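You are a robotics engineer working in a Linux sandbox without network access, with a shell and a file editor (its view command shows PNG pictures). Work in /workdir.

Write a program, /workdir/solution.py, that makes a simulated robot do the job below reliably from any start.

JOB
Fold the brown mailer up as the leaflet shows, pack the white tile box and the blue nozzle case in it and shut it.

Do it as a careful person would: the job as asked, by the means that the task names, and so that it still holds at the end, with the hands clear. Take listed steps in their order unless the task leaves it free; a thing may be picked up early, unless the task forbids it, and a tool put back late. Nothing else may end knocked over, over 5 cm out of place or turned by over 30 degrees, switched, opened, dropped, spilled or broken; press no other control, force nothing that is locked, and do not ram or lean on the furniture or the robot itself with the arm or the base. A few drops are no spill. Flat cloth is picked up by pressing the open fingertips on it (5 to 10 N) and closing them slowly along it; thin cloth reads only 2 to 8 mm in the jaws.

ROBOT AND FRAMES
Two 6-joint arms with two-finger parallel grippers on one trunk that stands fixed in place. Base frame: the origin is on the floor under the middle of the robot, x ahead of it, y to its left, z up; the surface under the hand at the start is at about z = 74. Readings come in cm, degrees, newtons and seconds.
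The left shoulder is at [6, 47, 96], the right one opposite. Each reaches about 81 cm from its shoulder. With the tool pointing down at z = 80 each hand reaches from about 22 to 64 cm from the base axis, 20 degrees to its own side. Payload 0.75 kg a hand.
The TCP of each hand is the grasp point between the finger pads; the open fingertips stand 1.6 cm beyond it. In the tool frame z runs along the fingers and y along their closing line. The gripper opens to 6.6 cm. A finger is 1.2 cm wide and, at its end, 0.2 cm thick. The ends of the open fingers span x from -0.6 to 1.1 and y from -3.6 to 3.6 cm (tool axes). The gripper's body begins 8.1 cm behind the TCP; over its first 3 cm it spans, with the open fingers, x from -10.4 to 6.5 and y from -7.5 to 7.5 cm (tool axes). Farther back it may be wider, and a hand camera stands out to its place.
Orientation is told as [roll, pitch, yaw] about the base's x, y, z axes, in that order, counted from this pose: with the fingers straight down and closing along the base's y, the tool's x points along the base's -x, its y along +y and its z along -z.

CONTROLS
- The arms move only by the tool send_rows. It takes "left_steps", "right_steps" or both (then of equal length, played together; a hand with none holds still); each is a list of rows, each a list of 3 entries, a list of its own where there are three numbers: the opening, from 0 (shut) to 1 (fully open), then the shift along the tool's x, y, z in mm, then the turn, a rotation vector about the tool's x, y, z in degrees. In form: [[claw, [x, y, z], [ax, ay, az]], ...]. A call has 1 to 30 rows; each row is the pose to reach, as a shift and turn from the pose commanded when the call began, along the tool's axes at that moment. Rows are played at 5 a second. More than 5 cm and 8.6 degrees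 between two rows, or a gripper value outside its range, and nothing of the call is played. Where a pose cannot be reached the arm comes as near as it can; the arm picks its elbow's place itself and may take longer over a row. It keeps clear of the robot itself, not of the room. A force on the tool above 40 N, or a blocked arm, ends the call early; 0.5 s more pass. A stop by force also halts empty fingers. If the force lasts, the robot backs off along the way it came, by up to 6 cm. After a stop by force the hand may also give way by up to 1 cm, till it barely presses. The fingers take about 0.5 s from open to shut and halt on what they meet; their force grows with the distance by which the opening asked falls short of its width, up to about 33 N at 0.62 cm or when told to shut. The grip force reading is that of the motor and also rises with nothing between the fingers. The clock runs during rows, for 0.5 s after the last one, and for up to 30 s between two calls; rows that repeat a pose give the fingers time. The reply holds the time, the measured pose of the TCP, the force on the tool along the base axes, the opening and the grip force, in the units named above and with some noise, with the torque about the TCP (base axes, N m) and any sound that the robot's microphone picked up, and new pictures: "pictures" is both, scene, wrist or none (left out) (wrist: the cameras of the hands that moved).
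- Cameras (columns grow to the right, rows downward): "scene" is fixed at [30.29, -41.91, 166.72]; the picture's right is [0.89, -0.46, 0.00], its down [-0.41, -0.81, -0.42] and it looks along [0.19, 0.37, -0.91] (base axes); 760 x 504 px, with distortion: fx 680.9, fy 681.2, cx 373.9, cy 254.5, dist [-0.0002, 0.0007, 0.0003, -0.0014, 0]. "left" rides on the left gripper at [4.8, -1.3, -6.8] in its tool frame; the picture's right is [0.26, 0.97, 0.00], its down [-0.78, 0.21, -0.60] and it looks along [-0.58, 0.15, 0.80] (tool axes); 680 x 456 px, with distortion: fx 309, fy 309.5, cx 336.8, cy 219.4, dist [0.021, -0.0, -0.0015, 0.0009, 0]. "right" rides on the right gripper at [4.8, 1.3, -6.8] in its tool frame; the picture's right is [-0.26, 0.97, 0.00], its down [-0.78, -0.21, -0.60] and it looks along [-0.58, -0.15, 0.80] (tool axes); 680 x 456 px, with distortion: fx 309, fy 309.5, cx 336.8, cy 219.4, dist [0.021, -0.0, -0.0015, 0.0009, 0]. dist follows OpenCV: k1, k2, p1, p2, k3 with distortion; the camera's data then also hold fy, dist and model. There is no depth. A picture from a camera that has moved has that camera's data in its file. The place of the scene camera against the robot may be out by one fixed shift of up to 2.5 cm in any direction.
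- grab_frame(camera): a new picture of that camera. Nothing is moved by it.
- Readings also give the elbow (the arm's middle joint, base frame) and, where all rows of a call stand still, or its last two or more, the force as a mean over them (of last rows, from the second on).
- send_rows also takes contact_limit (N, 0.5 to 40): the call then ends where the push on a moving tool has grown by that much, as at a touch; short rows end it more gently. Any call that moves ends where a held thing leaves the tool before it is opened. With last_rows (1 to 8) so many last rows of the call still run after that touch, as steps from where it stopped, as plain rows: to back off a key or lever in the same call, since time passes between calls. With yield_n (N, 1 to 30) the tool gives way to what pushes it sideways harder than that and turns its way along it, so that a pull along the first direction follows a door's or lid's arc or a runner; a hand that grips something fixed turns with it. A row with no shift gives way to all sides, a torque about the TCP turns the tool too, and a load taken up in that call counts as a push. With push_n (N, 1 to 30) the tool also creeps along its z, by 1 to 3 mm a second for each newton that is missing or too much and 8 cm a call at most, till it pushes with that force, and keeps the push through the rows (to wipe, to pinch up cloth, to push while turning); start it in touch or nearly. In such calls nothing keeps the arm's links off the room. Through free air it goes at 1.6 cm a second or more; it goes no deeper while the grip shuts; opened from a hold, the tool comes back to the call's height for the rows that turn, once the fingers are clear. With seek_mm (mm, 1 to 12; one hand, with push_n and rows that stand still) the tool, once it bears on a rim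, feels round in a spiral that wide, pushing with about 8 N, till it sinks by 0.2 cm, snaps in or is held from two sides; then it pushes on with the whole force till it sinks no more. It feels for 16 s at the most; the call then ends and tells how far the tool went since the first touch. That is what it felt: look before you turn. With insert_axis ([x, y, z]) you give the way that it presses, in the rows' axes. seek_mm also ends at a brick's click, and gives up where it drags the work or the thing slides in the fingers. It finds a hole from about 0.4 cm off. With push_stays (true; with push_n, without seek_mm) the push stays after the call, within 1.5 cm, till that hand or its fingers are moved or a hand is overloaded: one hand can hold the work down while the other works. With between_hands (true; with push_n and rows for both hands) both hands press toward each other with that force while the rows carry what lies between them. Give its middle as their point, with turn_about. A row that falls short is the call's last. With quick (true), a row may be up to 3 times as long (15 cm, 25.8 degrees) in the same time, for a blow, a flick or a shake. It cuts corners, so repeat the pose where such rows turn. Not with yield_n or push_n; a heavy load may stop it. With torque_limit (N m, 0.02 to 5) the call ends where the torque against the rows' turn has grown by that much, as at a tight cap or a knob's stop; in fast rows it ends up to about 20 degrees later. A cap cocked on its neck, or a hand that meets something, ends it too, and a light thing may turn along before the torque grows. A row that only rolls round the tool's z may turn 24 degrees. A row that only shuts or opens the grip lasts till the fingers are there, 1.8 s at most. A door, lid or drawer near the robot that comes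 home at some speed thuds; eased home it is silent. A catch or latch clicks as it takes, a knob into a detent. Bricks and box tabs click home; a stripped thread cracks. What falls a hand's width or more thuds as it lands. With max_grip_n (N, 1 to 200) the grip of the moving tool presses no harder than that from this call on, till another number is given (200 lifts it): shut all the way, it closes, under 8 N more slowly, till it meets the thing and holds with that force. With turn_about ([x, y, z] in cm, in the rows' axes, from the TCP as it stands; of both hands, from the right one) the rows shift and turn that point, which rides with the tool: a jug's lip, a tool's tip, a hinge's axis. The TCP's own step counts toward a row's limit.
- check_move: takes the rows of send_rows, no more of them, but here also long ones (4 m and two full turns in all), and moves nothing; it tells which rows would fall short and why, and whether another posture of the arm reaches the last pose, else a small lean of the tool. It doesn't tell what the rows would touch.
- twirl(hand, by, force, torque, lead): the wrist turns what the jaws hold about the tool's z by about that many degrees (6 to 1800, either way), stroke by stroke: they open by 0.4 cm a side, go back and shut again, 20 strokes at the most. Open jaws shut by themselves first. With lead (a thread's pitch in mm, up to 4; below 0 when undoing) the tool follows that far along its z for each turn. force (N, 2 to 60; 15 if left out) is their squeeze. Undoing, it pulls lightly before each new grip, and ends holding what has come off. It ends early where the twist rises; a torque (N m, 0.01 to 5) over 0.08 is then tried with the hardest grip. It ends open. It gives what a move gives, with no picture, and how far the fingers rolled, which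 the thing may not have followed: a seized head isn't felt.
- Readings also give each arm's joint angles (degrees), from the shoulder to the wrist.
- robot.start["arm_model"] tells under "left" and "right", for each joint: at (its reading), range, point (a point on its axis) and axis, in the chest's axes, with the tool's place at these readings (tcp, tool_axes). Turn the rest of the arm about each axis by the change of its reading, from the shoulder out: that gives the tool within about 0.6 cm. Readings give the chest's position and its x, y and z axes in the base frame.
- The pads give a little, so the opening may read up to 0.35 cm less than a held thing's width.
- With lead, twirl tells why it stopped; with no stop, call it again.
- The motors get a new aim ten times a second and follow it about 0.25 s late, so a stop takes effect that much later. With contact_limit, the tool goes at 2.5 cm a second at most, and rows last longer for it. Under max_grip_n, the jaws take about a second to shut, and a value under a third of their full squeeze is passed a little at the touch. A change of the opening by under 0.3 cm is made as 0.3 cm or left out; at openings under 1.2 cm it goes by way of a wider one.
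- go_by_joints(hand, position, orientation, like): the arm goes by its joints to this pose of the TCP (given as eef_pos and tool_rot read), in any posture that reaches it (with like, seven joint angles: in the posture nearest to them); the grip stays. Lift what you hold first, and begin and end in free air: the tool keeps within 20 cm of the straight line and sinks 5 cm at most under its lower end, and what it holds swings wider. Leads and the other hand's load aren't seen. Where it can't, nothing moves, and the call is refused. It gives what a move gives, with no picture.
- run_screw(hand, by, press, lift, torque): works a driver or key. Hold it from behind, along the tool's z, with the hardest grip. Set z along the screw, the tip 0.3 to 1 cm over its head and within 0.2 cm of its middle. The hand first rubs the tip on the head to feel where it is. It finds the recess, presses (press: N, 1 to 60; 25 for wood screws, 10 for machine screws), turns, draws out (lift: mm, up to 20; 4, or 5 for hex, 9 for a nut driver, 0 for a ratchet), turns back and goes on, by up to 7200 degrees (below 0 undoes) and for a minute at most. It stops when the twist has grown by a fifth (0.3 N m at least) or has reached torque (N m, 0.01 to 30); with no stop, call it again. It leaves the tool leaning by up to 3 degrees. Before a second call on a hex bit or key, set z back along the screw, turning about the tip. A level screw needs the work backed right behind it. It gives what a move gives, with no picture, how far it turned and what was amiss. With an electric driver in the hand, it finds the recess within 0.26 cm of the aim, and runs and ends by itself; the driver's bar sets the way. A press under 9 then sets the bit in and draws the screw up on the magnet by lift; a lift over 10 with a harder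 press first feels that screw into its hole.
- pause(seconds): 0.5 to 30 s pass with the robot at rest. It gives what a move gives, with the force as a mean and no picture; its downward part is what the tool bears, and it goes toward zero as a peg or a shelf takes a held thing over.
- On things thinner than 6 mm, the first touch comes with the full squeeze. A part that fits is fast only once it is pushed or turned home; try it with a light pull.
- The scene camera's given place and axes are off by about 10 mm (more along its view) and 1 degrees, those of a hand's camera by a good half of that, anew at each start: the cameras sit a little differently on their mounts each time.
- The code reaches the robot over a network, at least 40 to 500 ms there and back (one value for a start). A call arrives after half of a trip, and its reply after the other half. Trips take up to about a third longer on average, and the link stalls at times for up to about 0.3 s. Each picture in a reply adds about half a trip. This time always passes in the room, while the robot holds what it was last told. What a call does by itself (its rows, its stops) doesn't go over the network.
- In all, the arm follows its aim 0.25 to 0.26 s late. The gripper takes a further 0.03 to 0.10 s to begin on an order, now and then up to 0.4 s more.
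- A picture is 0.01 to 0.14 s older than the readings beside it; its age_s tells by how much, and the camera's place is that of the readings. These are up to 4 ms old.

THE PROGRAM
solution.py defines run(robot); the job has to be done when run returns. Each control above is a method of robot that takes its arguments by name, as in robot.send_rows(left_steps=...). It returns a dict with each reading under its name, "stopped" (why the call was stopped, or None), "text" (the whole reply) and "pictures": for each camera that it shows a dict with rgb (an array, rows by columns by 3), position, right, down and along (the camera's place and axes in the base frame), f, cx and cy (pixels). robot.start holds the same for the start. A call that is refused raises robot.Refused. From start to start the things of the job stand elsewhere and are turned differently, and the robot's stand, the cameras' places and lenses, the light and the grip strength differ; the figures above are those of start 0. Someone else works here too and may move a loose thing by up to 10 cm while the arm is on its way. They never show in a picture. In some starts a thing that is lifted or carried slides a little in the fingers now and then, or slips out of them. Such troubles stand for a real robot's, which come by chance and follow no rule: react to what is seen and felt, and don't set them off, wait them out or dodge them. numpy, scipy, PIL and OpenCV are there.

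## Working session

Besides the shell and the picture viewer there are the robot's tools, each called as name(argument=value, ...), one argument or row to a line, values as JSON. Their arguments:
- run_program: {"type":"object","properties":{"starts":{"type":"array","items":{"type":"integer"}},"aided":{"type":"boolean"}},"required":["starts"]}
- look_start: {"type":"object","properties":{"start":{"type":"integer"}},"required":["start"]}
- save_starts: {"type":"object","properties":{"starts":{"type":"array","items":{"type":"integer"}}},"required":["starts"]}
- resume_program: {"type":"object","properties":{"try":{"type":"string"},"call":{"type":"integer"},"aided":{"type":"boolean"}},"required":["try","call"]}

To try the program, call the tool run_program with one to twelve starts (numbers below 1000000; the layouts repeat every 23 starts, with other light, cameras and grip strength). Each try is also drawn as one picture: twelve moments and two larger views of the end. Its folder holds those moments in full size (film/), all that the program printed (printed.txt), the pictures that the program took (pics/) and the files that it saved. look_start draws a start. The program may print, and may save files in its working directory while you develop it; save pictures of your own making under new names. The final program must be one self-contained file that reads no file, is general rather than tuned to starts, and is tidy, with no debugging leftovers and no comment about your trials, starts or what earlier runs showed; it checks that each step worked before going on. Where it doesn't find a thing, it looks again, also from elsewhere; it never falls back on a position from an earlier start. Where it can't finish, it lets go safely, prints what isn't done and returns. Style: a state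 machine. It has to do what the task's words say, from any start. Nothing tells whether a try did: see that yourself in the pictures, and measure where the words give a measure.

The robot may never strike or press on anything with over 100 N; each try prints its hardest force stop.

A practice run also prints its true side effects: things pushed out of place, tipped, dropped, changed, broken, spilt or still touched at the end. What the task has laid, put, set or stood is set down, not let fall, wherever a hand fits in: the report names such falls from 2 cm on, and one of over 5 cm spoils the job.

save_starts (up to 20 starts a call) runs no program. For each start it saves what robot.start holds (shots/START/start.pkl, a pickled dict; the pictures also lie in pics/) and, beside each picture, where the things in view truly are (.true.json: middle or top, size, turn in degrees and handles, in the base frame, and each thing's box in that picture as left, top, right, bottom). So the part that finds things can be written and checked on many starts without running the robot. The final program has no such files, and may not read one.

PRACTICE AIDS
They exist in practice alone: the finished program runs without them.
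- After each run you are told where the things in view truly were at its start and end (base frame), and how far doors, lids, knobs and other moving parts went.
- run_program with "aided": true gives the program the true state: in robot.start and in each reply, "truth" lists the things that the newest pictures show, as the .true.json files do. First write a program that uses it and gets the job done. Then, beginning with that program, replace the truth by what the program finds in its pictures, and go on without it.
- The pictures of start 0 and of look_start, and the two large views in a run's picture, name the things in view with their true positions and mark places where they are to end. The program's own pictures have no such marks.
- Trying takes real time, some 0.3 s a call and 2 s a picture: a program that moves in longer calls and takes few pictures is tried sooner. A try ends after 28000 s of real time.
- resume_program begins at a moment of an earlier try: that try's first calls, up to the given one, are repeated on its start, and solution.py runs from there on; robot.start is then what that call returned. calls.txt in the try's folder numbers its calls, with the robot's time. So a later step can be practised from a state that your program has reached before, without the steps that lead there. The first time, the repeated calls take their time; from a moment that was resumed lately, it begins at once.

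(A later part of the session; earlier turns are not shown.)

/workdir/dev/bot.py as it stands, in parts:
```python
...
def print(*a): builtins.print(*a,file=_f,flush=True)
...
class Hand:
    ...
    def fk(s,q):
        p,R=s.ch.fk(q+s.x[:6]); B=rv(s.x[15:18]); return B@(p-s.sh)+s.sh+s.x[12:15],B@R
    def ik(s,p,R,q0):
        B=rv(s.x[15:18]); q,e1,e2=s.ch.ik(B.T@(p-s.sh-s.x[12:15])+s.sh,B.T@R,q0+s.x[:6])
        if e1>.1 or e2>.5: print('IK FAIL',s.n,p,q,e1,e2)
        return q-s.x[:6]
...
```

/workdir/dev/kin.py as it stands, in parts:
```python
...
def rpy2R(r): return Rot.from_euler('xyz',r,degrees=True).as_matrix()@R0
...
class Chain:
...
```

```bash
cd /workdir; cat > dev/fr3.py <<'EOF'
import sys,pickle,os; sys.path.insert(0,'/workdir/dev'); os.chdir('/tmp')
from bot import *; print=builtins.print
from scipy.optimize import least_squares
D=[]
log=pickle.load(open('/workdir/runs/004_start11/log.pkl','rb'))
for h in('right',):
    ch=Chain(log[0]['r']['arm_model'][h])
    for l in log[1:]:
        r=l['r']
        if h not in r.get('pictures',{}): continue
        q=np.array(r[h+'_joint angles'])[J]; qm=ch.ik(np.array(r[h+'_eef_pos']),rpy2R(r[h+'_tool_rot']),q)[0]; qc=ch.ik(l['cmd'][h][0],l['cmd'][h][1],q)[0]
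        D.append((ch,qm,qc,np.r_[r[h+'_contact_force'],r[h+'_ft_torque']],0))
for run,rng,con in (('005_start11',range(1,25),0),('010_start11',range(11,40),0),('007_start11',range(13,16),1),('008_start11',list(range(8,18))+[24,28],1),('009_start11',range(6,19),1)):
    log=pickle.load(open(f'/workdir/runs/{run}/log.pkl','rb'))
    for i in rng:
        r=log[i]['r']; H=pickle.loads(log[i]['H'])['right']
        D.append((H.ch,H.qm,H.qc,np.r_[r['right_contact_force'],r['right_ft_torque']],con))
def Jt(ch,q,ref):
    p,R,pts,axs=ch.fk(q,True); return np.c_[np.cross(axs,p-ref*R[:,2]-pts)/100,axs],np.cross(axs,p-11*R[:,2]-pts)@[0,0,-1.]/100
def model(x,d,hyp):
    ch,qm,qc,Wr,con=d
    if hyp=='ref':
        A,g=Jt(ch,qm,x[12]); return np.linalg.solve(A,x[:6]*(qm-qc)+x[6]*g)
    A,g=Jt(ch,qm,0); tau=x[:6]*(qm-qc)+x[6]*g
    S=np.r_[1,1,1,x[8],x[8],x[8]][:,None]
    L=np.diag(np.r_[[x[9]]*3,[x[10]]*3]**2)
    return np.linalg.solve((S*A).T@(S*A)+L,(S*A).T@(S[:,0]*tau))
for hyp in('ref','ls'):
  for use in((0,),(1,),(0,1)):
    DD=[d for d in D if d[4] in use]
    f=lambda x:np.concatenate([(model(x,d,hyp)-d[3])*[1,1,1,10,10,10] for d in DD])
    s=least_squares(f,np.r_[.75,4,3,.2,.6,.15,0,0,1,.01,.5,0,18],loss='soft_l1'); print(hyp,use,len(DD),s.x,np.sqrt((s.fun.reshape(-1,6)**2).mean(0)))
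EOF
python3 dev/fr3.py
```

```text
Still running in the background as job /tmp/bash_jobs.1000/06c045c9e862 (pid 1957).
```

```bash
cat /tmp/bash_jobs.1000/06c045c9e862/stdout | tail -30; cd /workdir; ls; ls dev; ls runs; wc -l dev/*.py
```

```text
ref (0,) 67 [ 0.09  2.74  0.83  0.01  0.4   0.01 -0.35  0.    1.    0.01  0.5   0.   19.58] [4.17 4.81 1.55 1.87 1.44 1.03]
ref (1,) 28 [ 1.31  3.41  4.46  0.15 -0.14  0.13 -3.06  0.    1.    0.01  0.5   0.   19.65] [5.18 5.87 2.59 3.4  2.43 1.66]
ref (0, 1) 95 [ 0.3   2.69  1.48  0.06  0.14  0.08 -0.71 -0.    1.    0.01  0.5   0.   19.  ] [4.6  6.46 3.22 2.51 1.77 1.28]
ls (0,) 67 [-0.83  2.64  2.57  0.73  6.11  0.67 -0.91  0.   -0.53  0.    1.64  0.   18.  ] [4.48 5.06 2.45 1.99 1.52 1.07]
ls (1,) 28 [  0.84   3.8    6.49   2.15   2.48   1.09  -1.04 -17.69   2.15   0.05   4.11   0.    18.  ] [2.34 2.62 1.74 3.96 2.04 1.52]
ls (0, 1) 95 [ 1.16  3.24  4.25  3.35  7.22  2.22 -0.46 -0.   -0.87 -0.    3.16  0.   18.  ] [4.15 4.76 2.44 2.94 1.68 1.28]
dev
pics
runs
shots
solution.py
start0
__pycache__
base0.py
bot.py
cal1.py
cal11.pkl
cal2.py
cal3.py
chk.py
dims.py
flat.py
fr1.py
fr2.py
fr3.py
hull.py
kin.py
last.sh
mont.py
rect.py
003_start0
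004_start11
004_start6
005_start11
006_start11
007_start11
008_start11
009_start11
010_start11
011_start11
   19 dev/base0.py
  103 dev/bot.py
   25 dev/cal1.py
   29 dev/cal2.py
   21 dev/cal3.py
   15 dev/chk.py
   24 dev/dims.py
   55 dev/flat.py
   21 dev/fr1.py
   26 dev/fr2.py
   32 dev/fr3.py
   16 dev/hull.py
   34 dev/kin.py
   12 dev/mont.py
   18 dev/rect.py
  450 total
```

```bash
cd /workdir; cat dev/kin.py; cat dev/bot.py; cat dev/flat.py
```

```text
import numpy as np
from scipy.spatial.transform import Rotation as Rot
R0=np.diag([-1.,1,-1])
def rpy2R(r): return Rot.from_euler('xyz',r,degrees=True).as_matrix()@R0
def R2rpy(R): return Rot.from_matrix(R@R0).as_euler('xyz',degrees=True)
def rv(v): return Rot.from_rotvec(v,degrees=True).as_matrix()
def lg(R): return Rot.from_matrix(R).as_rotvec(degrees=True)
def unit(v): v=np.asarray(v,float); return v/np.linalg.norm(v)
J=[0,1,3,4,5,6]
def rod(a,t):
    K=np.array([[0,-a[2],a[1]],[a[2],0,-a[0]],[-a[1],a[0],0]]); return np.eye(3)+np.sin(t)*K+(1-np.cos(t))*K@K
class Chain:
    def __init__(s,m):
        s.at=np.array(m['at'])[J]; s.pt=np.array(m['point'])[J]+[0,0,96]; s.ax=np.array(m['axis'])[J]; s.ax/=np.linalg.norm(s.ax,axis=1)[:,None]
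        s.rng=np.array(m['range'])[J]; s.tcp=np.array(m['tcp'])+[0,0,96]; s.R=Rot.from_matrix(np.array(m['tool_axes']).T).as_matrix()
    def fk(s,q,full=False):
        R=np.eye(3); t=np.zeros(3); pts=[];axs=[]
        for i in range(6):
            pts.append(R@s.pt[i]+t); axs.append(R@s.ax[i])
            Q=rod(s.ax[i],np.radians(q[i]-s.at[i])); t=t+R@(s.pt[i]-Q@s.pt[i]); R=R@Q
        if full: return R@s.tcp+t,R@s.R,np.array(pts),np.array(axs)
        return R@s.tcp+t,R@s.R
    def jac(s,q):
        p,R,pts,axs=s.fk(q,True)
        return p,R,np.vstack([np.cross(axs,p-pts).T*np.pi/180,axs.T])
    def ik(s,p,R,q0,n=60):
        q=np.array(q0,float)
        for _ in range(n):
            pp,RR,Jm=s.jac(q); e=np.r_[p-pp,lg(R@RR.T)]; W=np.array([1,1,1,.3,.3,.3])
            if np.abs(e).max()<.01: break
            A=Jm*W[:,None]; dq=np.linalg.solve(A.T@A+1e-4*np.eye(6),A.T@(e*W)); dq*=min(1,15/np.abs(dq).max())
            q=np.clip(q+dq,s.rng[:,0],s.rng[:,1])
        pp,RR=s.fk(q)
        return q,np.linalg.norm(p-pp),np.linalg.norm(lg(R@RR.T))
import numpy as np, pickle, sys, builtins
from kin import *
np.set_printoptions(precision=2,suppress=True,linewidth=160)
_f=open('out.txt','w')
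def print(*a): builtins.print(*a,file=_f,flush=True)
KP=np.array([.8,3.5,4,.4,.8,.2]); FR=np.array([.18,.75,.5,.1,.3,.25]); SAG=np.array([0,.45,-.1,0,.1,0])
class Hand:
    def __init__(s,name,start,cal):
        s.n=name; s.ch=Chain(start['arm_model'][name]); s.x=cal; s.sh=np.array([6,47*(1 if name=='left' else -1),96.])
        s.q=s.read(start); s.qm=s.q.copy(); s.cmd=s.ch.fk(s.q); s.g=1.0; s.dir=np.zeros(6); s.bias=SAG.copy(); s.qc=s.q.copy(); s.F=np.zeros(3)
    def read(s,r): return s.ch.ik(np.array(r[s.n+'_eef_pos']),rpy2R(r[s.n+'_tool_rot']),np.array(r[s.n+'_joint angles'])[J])[0]
    def fk(s,q):
        p,R=s.ch.fk(q+s.x[:6]); B=rv(s.x[15:18]); return B@(p-s.sh)+s.sh+s.x[12:15],B@R
    def ik(s,p,R,q0):
        B=rv(s.x[15:18]); q,e1,e2=s.ch.ik(B.T@(p-s.sh-s.x[12:15])+s.sh,B.T@R,q0+s.x[:6])
        if e1>.1 or e2>.5: print('IK FAIL',s.n,p,q,e1,e2)
        return q-s.x[:6]
    def step(s,q):
        s.dir=np.clip(s.dir+(q-s.q)/.25,-1,1); s.q=q; s.qc=q+FR*s.dir-s.bias
        if s.F.any():
            p,R,pts,axs=s.ch.fk(q,True); s.qc=s.qc+np.cross(axs,p+1.6*R[:,2]-pts)@s.F/100/KP
        return s.ch.fk(s.qc)
    def tip(s,q=None):
        p,R=s.fk(s.qm if q is None else q); return p+R[:,2]*1.6,R
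class Bot:
    """poses are those of the fingertip point (1.6 beyond the TCP), in true coordinates"""
    def __init__(s,robot,cal,state=None):
        s.r=robot; s.log=[]; s.H=state or {h:Hand(h,robot.start,cal[h]) for h in('left','right')}; s.n=-1; s.note(robot.start)
    def note(s,r):
        s.last=r; s.n+=1
        if 'left_eef_pos' in r:
            for H in s.H.values(): H.qm=H.read(r)
        s.log.append({'r':r,'H':pickle.dumps(s.H),'n':s.n}); return r
    def save(s): pickle.dump(s.log,open('log.pkl','wb'))
    def dense(s,h,way,step,turn):
        H=s.H[h]; p,R=H.tip(H.q); g=H.g; q=H.q; out=[]
        for w in way:
            p2,R2=np.array(w[0],float),w[1]; g2=w[2] if len(w)>2 else g
            v=lg(R.T@R2); n=int(max(1,np.ceil(np.linalg.norm(p2-p)/step),np.ceil(np.linalg.norm(v)/turn)))
            for i in range(n):
                Ri=R@rv(v*(i+1)/n); q=H.ik(p+(p2-p)*(i+1)/n-1.6*Ri[:,2],Ri,q); out.append((q,g2))
            p,R,g=p2,R2,g2
        return out
    def play(s,P,hold=0,pictures=None,**k):
        n=max(len(v) for v in P.values())+hold
        for v in P.values(): v+=[v[-1]]*(n-len(v))
        for i in range(0,n,30):
            a={}
            for h,v in P.items():
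                H=s.H[h]; p,R=H.cmd; rows=[]
                for q,g in v[i:i+30]:
                    H.cmd=p2,R2=H.step(q); H.g=g; rows.append([float(g),(10*R.T@(p2-p)).tolist(),lg(R.T@R2).tolist()])
                a[h+'_steps']=rows
            if pictures and i+30>=n: a['pictures']=pictures
            r=s.note(s.r.send_rows(**a,**k))
            ex=[l for l in r['text'].split('\n') if not l.startswith(('time','left_','right_','chest','left joints','right joints','stops so far'))]
            if r['stopped'] or ex: print('  !!',ex)
            for h in s.H:
                if r['stopped'] or h+' hand out of reach' in r['text']:
                    H=s.H[h]; H.q=H.qm.copy(); H.cmd=H.ch.fk(H.q); H.qc=H.q.copy(); H.F=np.zeros(3)
            if r['stopped']: break
        return r
    def move(s,step=3.2,turn=6.5,left=None,right=None,**k):
        return s.play({h:s.dense(h,w,step,turn) for h,w in(('left',left),('right',right)) if w},**k)
    def settle(s,*hands,tol=.12,n=3,pictures=None):
        for i in range(n):
            P={}
            for h in hands:
                H=s.H[h]; e=H.q-H.qm
                if np.linalg.norm(H.tip(H.q)[0]-H.tip()[0])>tol:
                    for j in range(6):
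                        if abs(e[j])>.06:
                            if np.sign(e[j])*H.dir[j]>.9: H.bias[j]-=e[j]*.8
                            else: H.bias[j]-=e[j]*.3; H.dir[j]=np.sign(e[j])
                    P[h]=[(H.q,H.g)]
            if not P: break
            s.play(P,hold=1)
    def press(s,h,N,**k):
        H=s.H[h]; H.F=np.array([0,0,-N*1.]); return s.play({h:[(H.q,H.g)]},hold=1,**k)
    def pic(s,*cams):
        for c in cams:
            r=s.r.grab_frame(camera=c); r={**s.last,**r}; s.note(r)
    def truth(s):
        return {t['name'].replace('brown mailer ',''):t for t in s.last.get('truth',[])}
    def box(s):
        t=s.truth()['brown mailer']; return np.array([*t['centre'][:2],74.0]),rv([0,0,t['yaw']+90])
    def angles(s):
        T=s.truth(); m=T.get('brown mailer')
        sh=lambda n:''.join(w[0] for w in n.split()).upper()
        return (f"box{m['centre']} {m['yaw']} t{m['tilt']} " if m else '')+' '.join(f"{sh(n)}={t['now']:.0f}" for n,t in T.items() if 'now' in t and abs(t['now'])>0.5)
    def show(s,tag='',*hands):
        o=f"#{s.n} {tag} t={s.last.get('time')}"
        for h in hands:
            H=s.H[h]; p=H.tip()[0]; o+=f" | {h[0]} {s.M.T@(p-s.c)} d{s.M.T@(p-H.tip(H.q)[0])} F{(s.M.T@s.last[h+'_contact_force']).round(0)} w{s.last[h+'_gripper_width']}"
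        print(o,'|',s.angles())
    def W(s,p,z,x,g=None):
        w=(s.c+s.M@np.array(p,float),s.M@tool(z,x)); return w if g is None else w+(g,)
def tool(z,x):
    z=unit(z); x=np.array(x,float); x=unit(x-z*(x@z)); return np.stack([x,np.cross(z,x),z],1)
def cs(a): return np.cos(np.radians(a)),np.sin(np.radians(a))
def resume(robot,run,call):
    log=pickle.load(open(f'/workdir/runs/{run}/log.pkl','rb')); log={l.get('n',i):l for i,l in enumerate(log)}
    b=Bot(robot,None,pickle.loads(log[call]['H'])); b.n=call; b.log[0]['n']=call; return b
import numpy as np, cv2
from kin import *
from scipy.optimize import least_squares
from scipy.spatial import cKDTree
def arc(cx,cy,r,a0,a1,n): return [(cx+r*np.cos(a),cy+r*np.sin(a)) for a in np.radians(np.linspace(a0,a1,n))]
HALF=arc(-10.7,0,1.1,0,90,5)+[(-10.7,8.0),(-10.55,8.05),(-10.45,9.7),(-8.9,12.2),(-5.3,12.2),(-4.78,11.9),(-4.78,14.43),(-4.4,14.43),(-4.35,15.1),(-4.05,21.05),(-.85,21.05),(-.85,21.3),(.85,21.3),(.85,21.05),(4.05,21.05),(4.35,15.1),(4.4,14.43),(4.78,14.43),(4.78,11.9),(5.3,12.2),(8.9,12.2),(10.45,9.7),(10.55,8.05),(10.95,7.4),(11.6,9.2),(13,11),(14.9,12.3),(17.2,12.3),(19.1,7.3),(19.7,7.25),(19.7,6.7)]+arc(22.9,4.4,2.3,90,0,5)
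def outline(half=HALF,step=.25):
    P=np.array(list(half)+[(x,-y) for x,y in half[::-1]][:-1]); pts=[];ns=[]
    for a,b in zip(P,np.roll(P,-1,0)):
        L=np.linalg.norm(b-a); n=max(1,int(round(L/step))); d=(b-a)/L
        for t in (np.arange(n)+.5)/n: pts.append(a+(b-a)*t); ns.append([-d[1],d[0]])
    return np.array(pts),np.array(ns)
def camR(c): return Rot.from_matrix(np.stack([c['right'],c['down'],c['along']],1)).as_matrix()
def pix(c,D):
    x=D[...,0]/D[...,2]; y=D[...,1]/D[...,2]
    k1,k2,p1,p2,k3=c['dist']; r=x*x+y*y; q=1+k1*r+k2*r*r+k3*r**3
    return np.stack([c['f']*(x*q+2*p1*x*y+p2*(r+2*x*x))+c['cx'], c['fy']*(y*q+p1*(r+2*y*y)+2*p2*x*y)+c['cy']],-1)
def rays(c,uv):
    K=np.array([[c['f'],0,c['cx']],[0,c['fy'],c['cy']],[0,0,1]])
    n=cv2.undistortPoints(np.asarray(uv,float).reshape(-1,1,2),K,np.array(c['dist'],float)).reshape(-1,2)
    return np.c_[n,np.ones(len(n))]
def edges(rgb):
    f=cv2.GaussianBlur(rgb.astype(np.float32),(0,0),.8); s=f.sum(2)+20
    w=(f[...,0]-f[...,2])/s; lum=f.mean(2)
    tab=(lum>90)&(w<.09)&(w>-.05); w0=np.median(w[tab]); l0=np.median(lum[tab])
    br=(w>w0+.09)&(lum>.4*l0); w1=np.median(w[br]); 
    b=f[...,2]; a=(w-w0)/(w1-w0)
    m=((a>.5)&(lum>.33*l0)).astype(np.uint8); m=cv2.morphologyEx(m,cv2.MORPH_OPEN,np.ones((3,3),np.uint8))
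    T=cv2.erode(((a<.3)&(lum>.6*l0)).astype(np.uint8),np.ones((3,3),np.uint8))
    near=cv2.dilate(T,cv2.getStructuringElement(cv2.MORPH_ELLIPSE,(9,9)))>0
    e=(m>0)&(cv2.erode(m,np.array([[0,1,0],[1,1,1],[0,1,0]],np.uint8))==0)&near
    ys,xs=np.nonzero(e); g=cv2.GaussianBlur(a,(0,0),1.); gx=cv2.Sobel(g,cv2.CV_32F,1,0)[ys,xs]; gy=cv2.Sobel(g,cv2.CV_32F,0,1)[ys,xs]
    n=-np.c_[gx,gy]; n/=np.linalg.norm(n,axis=1)[:,None]+1e-9; p=np.c_[xs,ys].astype(np.float32)
    ts=np.linspace(-2.5,3.5,13); Q=(p[:,None]+n[:,None]*ts[None,:,None]).astype(np.float32)
    v=cv2.remap(a.astype(np.float32),Q[...,0],Q[...,1],cv2.INTER_LINEAR); v=np.clip(v/np.maximum(v[:,:1],.6),0,1)
    t=ts[0]+np.trapezoid(v,ts,axis=1)
    return p+n*t[:,None],n
def fit_cam(c,M,cen,half=HALF,E=None,gates=(60,40,25,15,8,4,2.5,2,2)):
    """true camera pose, given the true blank pose"""
    o,on=outline(half); W=np.c_[o,np.full(len(o),.2)]@M.T+cen; Wn=np.c_[on,np.zeros(len(o))]@M.T
    e,en=E if E is not None else edges(c['rgb']); p=np.array(c['position'],float); R=camR(c)
    for gate in gates:
      for it in range(3):
        D=(W-p)@R; ok=D[:,2]>3; u=pix(c,D[ok]); Tn=np.cross([0,0,1],Wn[ok])
        tt=pix(c,(W[ok]+.05*Tn-p)@R)-u; n=np.c_[-tt[:,1],tt[:,0]]; n/=np.linalg.norm(n,axis=1)[:,None]
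        n*=np.sign(((pix(c,(W[ok]+.05*Wn[ok]-p)@R)-u)*n).sum(1))[:,None]
        d,i=cKDTree(np.c_[u,n*gate*1.2]).query(np.c_[e,en*gate*1.2]); k=d<gate*1.2+3
        Wk=W[ok][i[k]]; nk=n[i[k]]; ek=e[k]
        def res(x):
            r=((pix(c,(Wk-p-x[:3])@(rv(x[3:])@R))-ek)*nk).sum(1)
            return np.r_[r,x[:3]*gate*.5,x[3:]*gate*.05]
        s=least_squares(res,np.zeros(6),loss='cauchy',f_scale=gate/3,max_nfev=4); p=p+s.x[:3]; R=rv(s.x[3:])@R
    r=s.fun[:-6]
    Jm=s.jac[:-6]; cov=np.linalg.inv(Jm.T@Jm+1e-6*np.eye(6))
    return p,R,dict(n=int(k.sum()),tot=len(e),med=np.median(np.abs(r)),e=ek,u=pix(c,(W[ok]-p)@R),sd=np.sqrt(np.diag(cov))*2,cov=cov)
```

```bash
cd /workdir; cat solution.py; cat dev/cal3.py; cat dev/cal2.py; cat dev/mont.py; cat dev/last.sh; cat dev/chk.py; ls runs/009_start11 runs/009_start11/film; ls shots/11 shots/11/pics
```

```text
import sys; sys.path.insert(0,'/workdir/dev')
from bot import *
def run(robot):
    b=resume(robot,'009_start11',12); b.c,b.M=b.box(); W=b.W
    X=[-1,0,0]
    e=68; c,s=cs(e); zr=[0,c,-s]
    Rr=tool(zr,X); off=Rr[:,1]*3.3*np.sign(Rr[2,1])
    def low(p,g=1.0): return W(np.array(p)+off,zr,X,g)
    x=7.2
    def arc(t,r): c,s=cs(t); return low([x,-8-r*c,.1+r*s])
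    t0=45
    for t1,wait,t2 in ((105,0,5),(105,10,5),(130,0,10),(130,10,10),(155,0,30),(155,10,30),(182,0,40),(182,10,40)):
        b.move(right=[arc(t,3.1) for t in np.arange(t0,t1+1,5)]+[arc(t1,3.1)],step=1.2,hold=1); b.show(f'go {t1}','right')
        if wait: b.note(robot.pause(seconds=wait)); b.show('held')
        t0=t2
        b.move(right=[arc(t,3.3) for t in np.arange(t1,t0-1,-10)]+[arc(t0,3.3)],step=1.2,hold=1); b.show(f'back {t0}')
        b.note(robot.pause(seconds=3)); b.show('wait')
    b.save()
import sys,pickle; sys.path.insert(0,'dev')
from flat import *
np.set_printoptions(precision=2,suppress=True,linewidth=200)
out=pickle.load(open('/tmp/cal.pkl','rb')); C={}
for h in('left','right'):
  O=[o for o in out if o['h']==h and o['inf']['med']<.6 and o['inf']['n']>400]; ch=Chain(O[0]['am'][h]); D=[]
  for o in O:
    q=np.array(o['r'][h+'_joint angles'])[J]; Rt=rpy2R(o['r'][h+'_tool_rot']); pt=np.array(o['r'][h+'_eef_pos']); c=o['c']
    q=ch.ik(pt,Rt,q)[0]
    D.append((q,Rt.T@(c['position']-pt),Rt.T@camR(c),o))
  sh=np.array([6,47*(1 if h=='left' else -1),96])
  def res(x,pr=True):
    r=[]
    for q,mp,mR,o in D:
        p,R=ch.fk(q+x[:6]); p=rv(x[15:18])@(p-sh)+sh+x[12:15]; R=rv(x[15:18])@R
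        cp=p+R@(mp+x[6:9]); cR=R@rv(x[9:12])@mR
        r+=[*(cp-o['p']),*(lg(cR@o['R'].T)*.4)]
    return np.r_[r,x*.05*np.r_[[.5]*6,[2]*3,[2]*3,[1]*3,[1]*3]] if pr else np.reshape(r,(-1,6))
  s=least_squares(res,np.zeros(18)); C[h]=s.x; print(h,np.sqrt((res(s.x,False)**2).mean(0)),s.x, np.sqrt(np.diag(np.linalg.inv(s.jac.T@s.jac)))*.07)
o=[o for o in out if o['h']=='scene'][0]; C['scene']=(o['p'],o['R'])
pickle.dump(C,open('dev/cal11.pkl','wb'))
import sys,pickle; sys.path.insert(0,'dev')
from flat import *
np.set_printoptions(precision=2,suppress=True,linewidth=200)
out=pickle.load(open('/tmp/cal.pkl','rb'))
for run in sorted(set(o['run'] for o in out)):
 for h in('left','right'):
  O=[o for o in out if o['h']==h and o['run']==run and o['inf']['med']<.6 and o['inf']['n']>400]; ch=Chain(O[0]['am'][h])
  D=[]
  for o in O:
    q=np.array(o['r'][h+'_joint angles'])[J]; Rt=rpy2R(o['r'][h+'_tool_rot']); pt=np.array(o['r'][h+'_eef_pos']); c=o['c']
    p0,R0_=ch.fk(q); pts,axs=ch.fk(q,True)[2:]
    com=pt-Rt[:,2]*11; g=np.array([np.cross(com-pts[i],[0,0,-1])@axs[i] for i in range(6)])
    qc=ch.ik(o['cmd'][h][0],o['cmd'][h][1],q)[0]
    D.append((q,Rt,pt,Rt.T@(c['position']-pt),Rt.T@camR(c),o,p0,R0_,g,qc-q))
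  print(run,h,'fk-vs-read',np.abs([d[6]-d[2] for d in D]).max(0),'mount',np.mean([d[3] for d in D],0),np.std([d[3] for d in D],0))
  for mode in ['off','off+sag','off+sag+lash','off+base']:
    def res(x,pr=True):
        r=[]
        for q,Rt,pt,mp,mR,o,p0,R0_,g,dq in D:
            qq=q+x[:6]
            if 'sag' in mode: qq=qq+x[12:18]*g/30
            if 'lash' in mode: qq=qq+x[18:24]*np.tanh(dq/.2)
            p,R=ch.fk(qq); p=p+pt-p0; R=R@R0_.T@Rt
            if 'base' in mode: p=rv(x[27:30])@(p-[6,47*(1 if h=='left' else -1),96])+[6,47*(1 if h=='left' else -1),96]+x[24:27]; R=rv(x[27:30])@R
            cp=p+R@(mp+x[6:9]); cR=R@rv(x[9:12])@mR
            r+=[*(cp-o['p']),*(lg(cR@o['R'].T)*.4)]
        return np.r_[r,x*.02] if pr else np.reshape(r,(-1,6))
    s=least_squares(res,np.zeros(30)); r=res(s.x,False)
    print('  ',mode,'rms',np.sqrt((r**2).mean(0)),'q',s.x[:6],'m',s.x[6:12],'\n        ',s.x[12:][np.abs(s.x[12:])>1e-6])
import sys,glob,cv2,numpy as np,os
a=sys.argv[1:]; d=sorted(glob.glob('/workdir/runs/*/'))[-1]
if a and os.path.isdir('/workdir/runs/'+a[0]): d='/workdir/runs/'+a.pop(0)+'/'
pat=a[0] if a else '*'; lo=int(a[1]) if len(a)>1 else 1; hi=int(a[2]) if len(a)>2 else 9999; W=int(a[3]) if len(a)>3 else 3
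f=[x for x in sorted(glob.glob(d+f'pics/*{pat}.png')) if lo<=int(os.path.basename(x)[:3])<=hi]; w=1500//W; h=w*2//3; ims=[]
for x in f:
    im=cv2.imread(x)
    if 'scene' not in x: im=cv2.rotate(im,cv2.ROTATE_180)
    elif os.environ.get('CROP'): x0,y0,cw=map(int,os.environ['CROP'].split(',')); im=im[y0:y0+cw*2//3,x0:x0+cw]
    im=cv2.resize(im,(w,h),interpolation=cv2.INTER_AREA if im.shape[1]>w else cv2.INTER_CUBIC); cv2.putText(im,os.path.basename(x)[:-4],(4,16),0,.5,(0,0,255),1); ims.append(im)
while len(ims)%W: ims.append(ims[0]*0)
cv2.imwrite('/tmp/a.png',np.vstack([np.hstack(ims[i:i+W]) for i in range(0,len(ims),W)]))
#!/bin/bash
d=$(ls -d /workdir/runs/*/ | tail -1); echo $d; cut -c1-${1:-260} $d/out.txt; grep -A12 Traceback $d/printed.txt
import sys,pickle,os,glob; sys.path.insert(0,'/workdir/dev'); os.chdir('/tmp')
from bot import *; from flat import *
d=sorted(glob.glob('/workdir/runs/*/'))[-1]
log=pickle.load(open(d+'log.pkl','rb'))
for i,l in enumerate(log[1:]):
    r=l['r']; Hs=pickle.loads(l['H']); th={t['name']:t for t in r['truth']}
    for h,c in r.get('pictures',{}).items():
        if h=='scene' or 'brown mailer' not in th: continue
        H=Hs[h]; cen=np.array([*th['brown mailer']['centre'][:2],74.]); M=rv([0,0,th['brown mailer']['yaw']+90.2])
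        Rt=rpy2R(r[h+'_tool_rot']); pt=np.array(r[h+'_eef_pos']); mp=Rt.T@(c['position']-pt)+H.x[6:9]; mR=rv(H.x[9:12])@Rt.T@camR(c)
        p,R=H.fk(H.qm); c2=dict(c); c2['position']=p+R@mp; c2['right'],c2['down'],c2['along']=(R@mR).T
        try: cp,cR,inf=fit_cam(c2,M,cen,gates=(20,10,5,3,2))
        except Exception as e: continue
        R2=cR@mR.T; p2=cp-R2@mp
        builtins.print(i+1,h,inf['n'],round(inf['med'],2),'tip err',M.T@(p2+1.6*R2[:,2]-p-1.6*R[:,2]),'rot',M.T@lg(R2@R.T),inf['sd'][:3],H.qm)
runs/009_start11:
calls.txt
film
film.png
log.pkl
out.txt
pics
printed.txt
solution.py

runs/009_start11/film:
00_0s.png
01_13s.png
02_20s.png
03_32s.png
04_44s.png
05_50s.png
06_64s.png
07_72s.png
08_86s.png
09_121s.png
10_152s.png
11_183s.png
shots/11:
pics
start.pkl

shots/11/pics:
000_left.json
000_left.png
000_left.true.json
000_right.json
000_right.png
000_right.true.json
000_scene.json
000_scene.png
000_scene.true.json
```

View /workdir/start0/pics/000_scene.png

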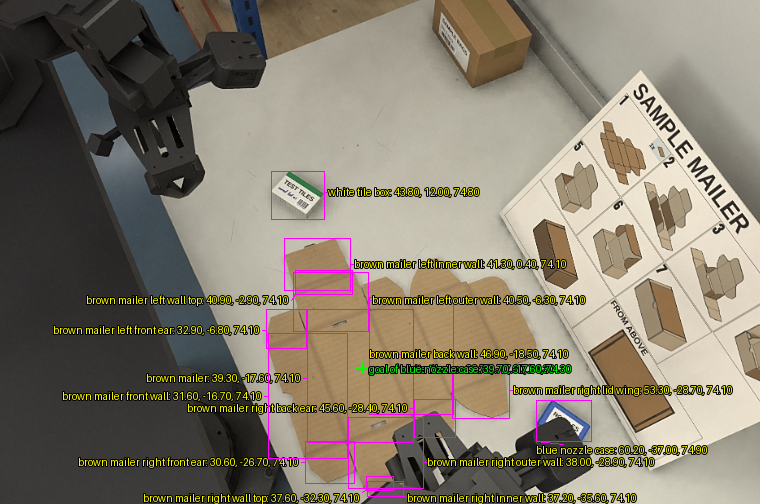

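```bash
cd /workdir; cat runs/009_start11/solution.py; cat runs/009_start11/out.txt | cut -c1-220; cat runs/010_start11/solution.py; python3 - <<'E'
import json,pickle
s=pickle.load(open('shots/11/start.pkl','rb'))
for h in('left','right'): print(h,s['arm_model'][h]['range'],s['arm_model'][h]['at'])
for t in json.load(open('shots/11/pics/000_scene.true.json'))[:30] if isinstance(json.load(open('shots/11/pics/000_scene.true.json')),list) else [json.load(open('shots/11/pics/000_scene.true.json'))]: print(str(t)[:300])
E
```

```text
import sys; sys.path.insert(0,'/workdir/dev')
from bot import *
def run(robot):
    b=Bot(robot,pickle.load(open('/workdir/dev/cal11.pkl','rb'))); b.c,b.M=b.box(); W=b.W
    zl=[0,-.5,-1]; X=[-1,0,0]
    e=68; c,s=cs(e); zr=[0,c,-s]
    Rr=tool(zr,X); off=Rr[:,1]*3.3*np.sign(Rr[2,1])
    def low(p,g=1.0): return W(np.array(p)+off,zr,X,g)
    x=7.4
    b.move(left=[W([5,6,8],zl,X,0)],right=[low([x,-12.8,6])]); b.show('pre','left','right')
    b.move(left=[W([6,6,.3],zl,X,0)],right=[low([x,-12.8,.7])],step=1.2); b.show('near','left','right')
    b.press('left',12); b.settle('right'); b.show('press','left','right')
    b.move(right=[low([x,-12.7,-.25])],step=.25,hold=1); b.show('down','right')
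    def arc(t,r): c,s=cs(t); return low([x,-8-r*c,.1+r*s])
    b.move(right=[low([x,-12,-.1]),low([x,-11.5,.2])],step=.15); b.show('in','right')
    for t in (15,30,45):
        b.move(right=[arc(t,3.5)],step=.15); b.show(f'go {t}','right')
    b.pic('right','scene')
    t0=45
    for t1 in (60,90,120,150,170):
        b.move(right=[arc(t,3.3) for t in np.arange(t0,t1+1,5)],step=.5,hold=1); b.show(f'go {t1}','right')
        t0=max(20,t1-70)
        b.move(right=[arc(t,3.3) for t in np.arange(t1,t0-1,-10)],step=1,hold=1); b.show(f'back {t0}','right')
        b.note(robot.pause(seconds=5)); b.show('wait')
    b.pic('right','scene')
    b.move(right=[low([x,-14,4])],step=1,hold=3); b.show('away','right')
    for k in range(3): b.note(robot.pause(seconds=30)); b.show('wait')
    b.save()
#1 pre t=2.4 | l [5.16 6.12 8.18] d[0.16 0.12 0.17] F[ 2. -1.  3.] w0.0 | r [ 7.2  -9.76  7.27] d[-0.2  -0.02  0.04] F[1. 2. 4.] w6.59 | box[32.0, 5.1, 74.1] -94.0 t0 
#2 near t=4.7 | l [6.31 6.06 0.56] d[0.31 0.06 0.26] F[-7.  5.  4.] w0.0 | r [ 7.24 -9.84  1.83] d[-0.16 -0.1  -0.1 ] F[-2. -4.  5.] w6.59 | box[32.0, 5.1, 74.1] -94.0 t0 
#5 press t=8.7 | l [6.35 6.15 0.24] d[ 0.35  0.15 -0.06] F[-2.  0. 18.] w0.0 | r [ 7.36 -9.71  1.85] d[-0.04  0.03 -0.08] F[ 7.  8. -4.] w6.59 | box[32.0, 5.1, 74.2] -94.0 t0 
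#6 down t=10.7 | r [ 7.47 -9.7   1.19] d[ 0.07 -0.06  0.2 ] F[ -9. -11.   7.] w6.59 | box[32.0, 5.1, 74.2] -94.0 t0 
#7 in t=13.4 | r [ 7.8  -9.22  1.23] d[ 0.4  -0.78 -0.21] F[ -7. -14.   4.] w6.59 | box[32.0, 5.1, 74.2] -94.0 t0 RBE=1
#8 go 15 t=15.5 | r [ 7.87 -9.15  1.66] d[ 0.47 -0.82 -0.59] F[ 1. -2. -9.] w6.59 | box[32.1, 5.1, 74.2] -93.0 t0 RBE=7
#9 go 30 t=17.9 | r [ 8.01 -8.9   2.56] d[ 0.61 -0.92 -0.53] F[-1. -5. -7.] w6.59 | box[32.1, 5.0, 74.2] -93.0 t0 RBE=19
#10 go 45 t=20.2 | r [ 8.22 -8.31  3.66] d[ 0.82 -0.89 -0.15] F[-0. -5. -5.] w6.59 | box[32.2, 5.0, 74.2] -92.0 t0 RBE=36
#13 go 60 t=23.4 | r [ 8.39 -7.23  4.71] d[ 0.99 -0.64  0.51] F[ -9. -17.  11.] w6.59 | box[32.3, 5.0, 74.2] -92.0 t0 RBE=55
#14 back 20 t=25.6 | r [ 8.41 -8.93  2.25] d[ 1.01 -0.89 -0.22] F[ 1. -4.  7.] w6.59 | box[32.3, 5.0, 74.2] -92.0 t0 RBE=14
#15 wait t=31.5 | box[32.3, 5.0, 74.2] -92.0 t0 RBE=12
#16 go 90 t=35.7 | r [ 8.4  -4.99  5.55] d[ 1.   -0.05  0.92] F[ -5. -11.   7.] w6.59 | box[32.4, 5.0, 74.2] -91.0 t0 RBE=87
#17 back 20 t=38.4 | r [ 8.48 -8.8   2.53] d[ 1.08 -0.75  0.06] F[ 2. -4.  6.] w6.59 | box[32.4, 5.0, 74.2] -91.0 t0 RBE=18
#18 wait t=44.3 | box[32.4, 5.0, 74.2] -91.0 t0 RBE=16
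#19 go 120 t=49.6 | r [ 7.78 -3.01  4.62] d[0.38 0.28 0.43] F[-4. -7.  3.] w6.59 | box[32.4, 5.0, 74.2] -91.0 t0 RBE=120
#20 back 50 t=52.4 | r [ 7.38 -7.17  3.64] d[-0.01 -0.1  -0.22] F[10. 13. -6.] w6.59 | box[32.4, 5.0, 74.2] -91.0 t0 RBE=62
#21 wait t=58.3 | box[32.4, 5.0, 74.2] -91.0 t0 RBE=62
#22 go 150 t=63.6 | r [ 7.45 -2.    3.2 ] d[0.06 0.08 0.22] F[ -7. -11.   3.] w6.59 | box[32.4, 5.0, 74.2] -91.0 t0 RBE=148
#23 back 80 t=66.3 | r [ 7.34 -5.63  4.29] d[-0.05 -0.12 -0.3 ] F[11. 13. -7.] w6.59 | box[32.4, 5.0, 74.2] -91.0 t0 RBE=78
#24 wait t=72.2 | box[32.4, 5.0, 74.2] -91.0 t0 RBE=78
#25 go 170 t=77.2 | r [ 7.45 -1.56  2.2 ] d[0.05 0.13 0.29] F[ -8. -12.   6.] w6.59 | box[32.4, 5.0, 74.2] -91.0 t0 RBE=166
#26 back 100 t=79.9 | r [ 7.36 -4.52  4.23] d[-0.04 -0.15 -0.35] F[10. 12. -6.] w6.59 | box[32.4, 5.0, 74.2] -91.0 t0 RBE=99
#27 wait t=85.9 | box[32.4, 5.0, 74.2] -91.0 t0 RBE=98
#30 away t=90.1 | r [  7.35 -11.01   5.16] d[-0.05 -0.07 -0.08] F[ 9. 11. -5.] w6.59 | box[32.4, 5.0, 74.2] -91.0 t0 RBE=90
#31 wait t=121.0 | box[32.4, 5.0, 74.2] -92.0 t0 RBE=90
#32 wait t=151.9 | box[32.4, 5.0, 74.2] -92.0 t0 RBE=90
#33 wait t=182.8 | box[32.4, 5.0, 74.2] -92.0 t0 RBE=90
import sys; sys.path.insert(0,'/workdir/dev')
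from bot import *
def run(robot):
    b=Bot(robot,pickle.load(open('/workdir/dev/cal11.pkl','rb'))); b.c,b.M=b.box(); W=b.W
    zl=[0,-.5,-1]; X=[-1,0,0]
    e=68; c,s=cs(e); zr=[0,c,-s]
    Rr=tool(zr,X); off=Rr[:,1]*3.3*np.sign(Rr[2,1])
    def low(p,g=1.0): return W(np.array(p)+off,zr,X,g)
    x=7.0
    b.move(left=[W([5,6,8],zl,X,0)],right=[low([x,-12.8,6])])
    b.move(left=[W([6,6,.3],zl,X,0)],right=[low([x,-12.8,.7])],step=1.2)
    b.press('left',12); b.settle('right')
    b.move(right=[low([x,-12.7,-.25])],step=.25,hold=1); b.show('down','right')
    def arc(t,r): c,s=cs(t); return low([x,-8-r*c,.1+r*s])
    b.move(right=[low([x,-12,-.1]),low([x,-11.5,.2])],step=.15); b.show('in','right')
    b.move(right=[arc(t,3.5) for t in (15,30,45)],step=.15); b.pic('scene'); b.show('45')
    t0=45
    for t1,wait,t2 in ((105,0,8),(105,30,8),(130,0,20),(130,30,20),(155,0,40),(155,30,40),(182,0,60),(182,30,60)):
        b.move(right=[arc(t,3.1) for t in np.arange(t0,t1+1,5)]+[arc(t1,3.1)],step=.8,hold=1); b.show(f'go {t1}','right')
        if wait: b.note(robot.pause(seconds=wait)); b.show('held')
        t0=t2
        b.move(right=[arc(t,3.3) for t in np.arange(t1,t0-1,-10)]+[arc(t0,4.5)],step=1,hold=1); b.show(f'back {t0}')
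        b.note(robot.pause(seconds=10)); b.show('wait')
    b.save()
left [[-175.0, 175.0], [-104.0, 70.0], [0.0, 0.0], [2.0, 178.0], [-175.0, 175.0], [-105.0, 126.0], [-175.0, 175.0]] [30.57, 10.56, 0.0, 82.48, 0.01, 87.88, 30.41]
right [[-175.0, 175.0], [-104.0, 70.0], [0.0, 0.0], [2.0, 178.0], [-175.0, 175.0], [-105.0, 126.0], [-175.0, 175.0]] [52.43, 18.54, 0.0, 69.81, -0.01, 92.52, 52.13]
{'time_s': 0.0, 'things': [{'name': 'brown mailer', 'centre': [32.0, 5.1, 74.1], 'size': [16.6, 9.3, 0.3], 'yaw': -94.0, 'tilt': 0, 'foot_top_z': [74.0, 74.3], 'box': [302, 199, 409, 305]}, {'name': 'white tile box', 'centre': [40.5, 28.8, 74.8], 'size': [7.0, 4.5, 1.7], 'yaw': -66.0, 'tilt': 0, 'fo
```

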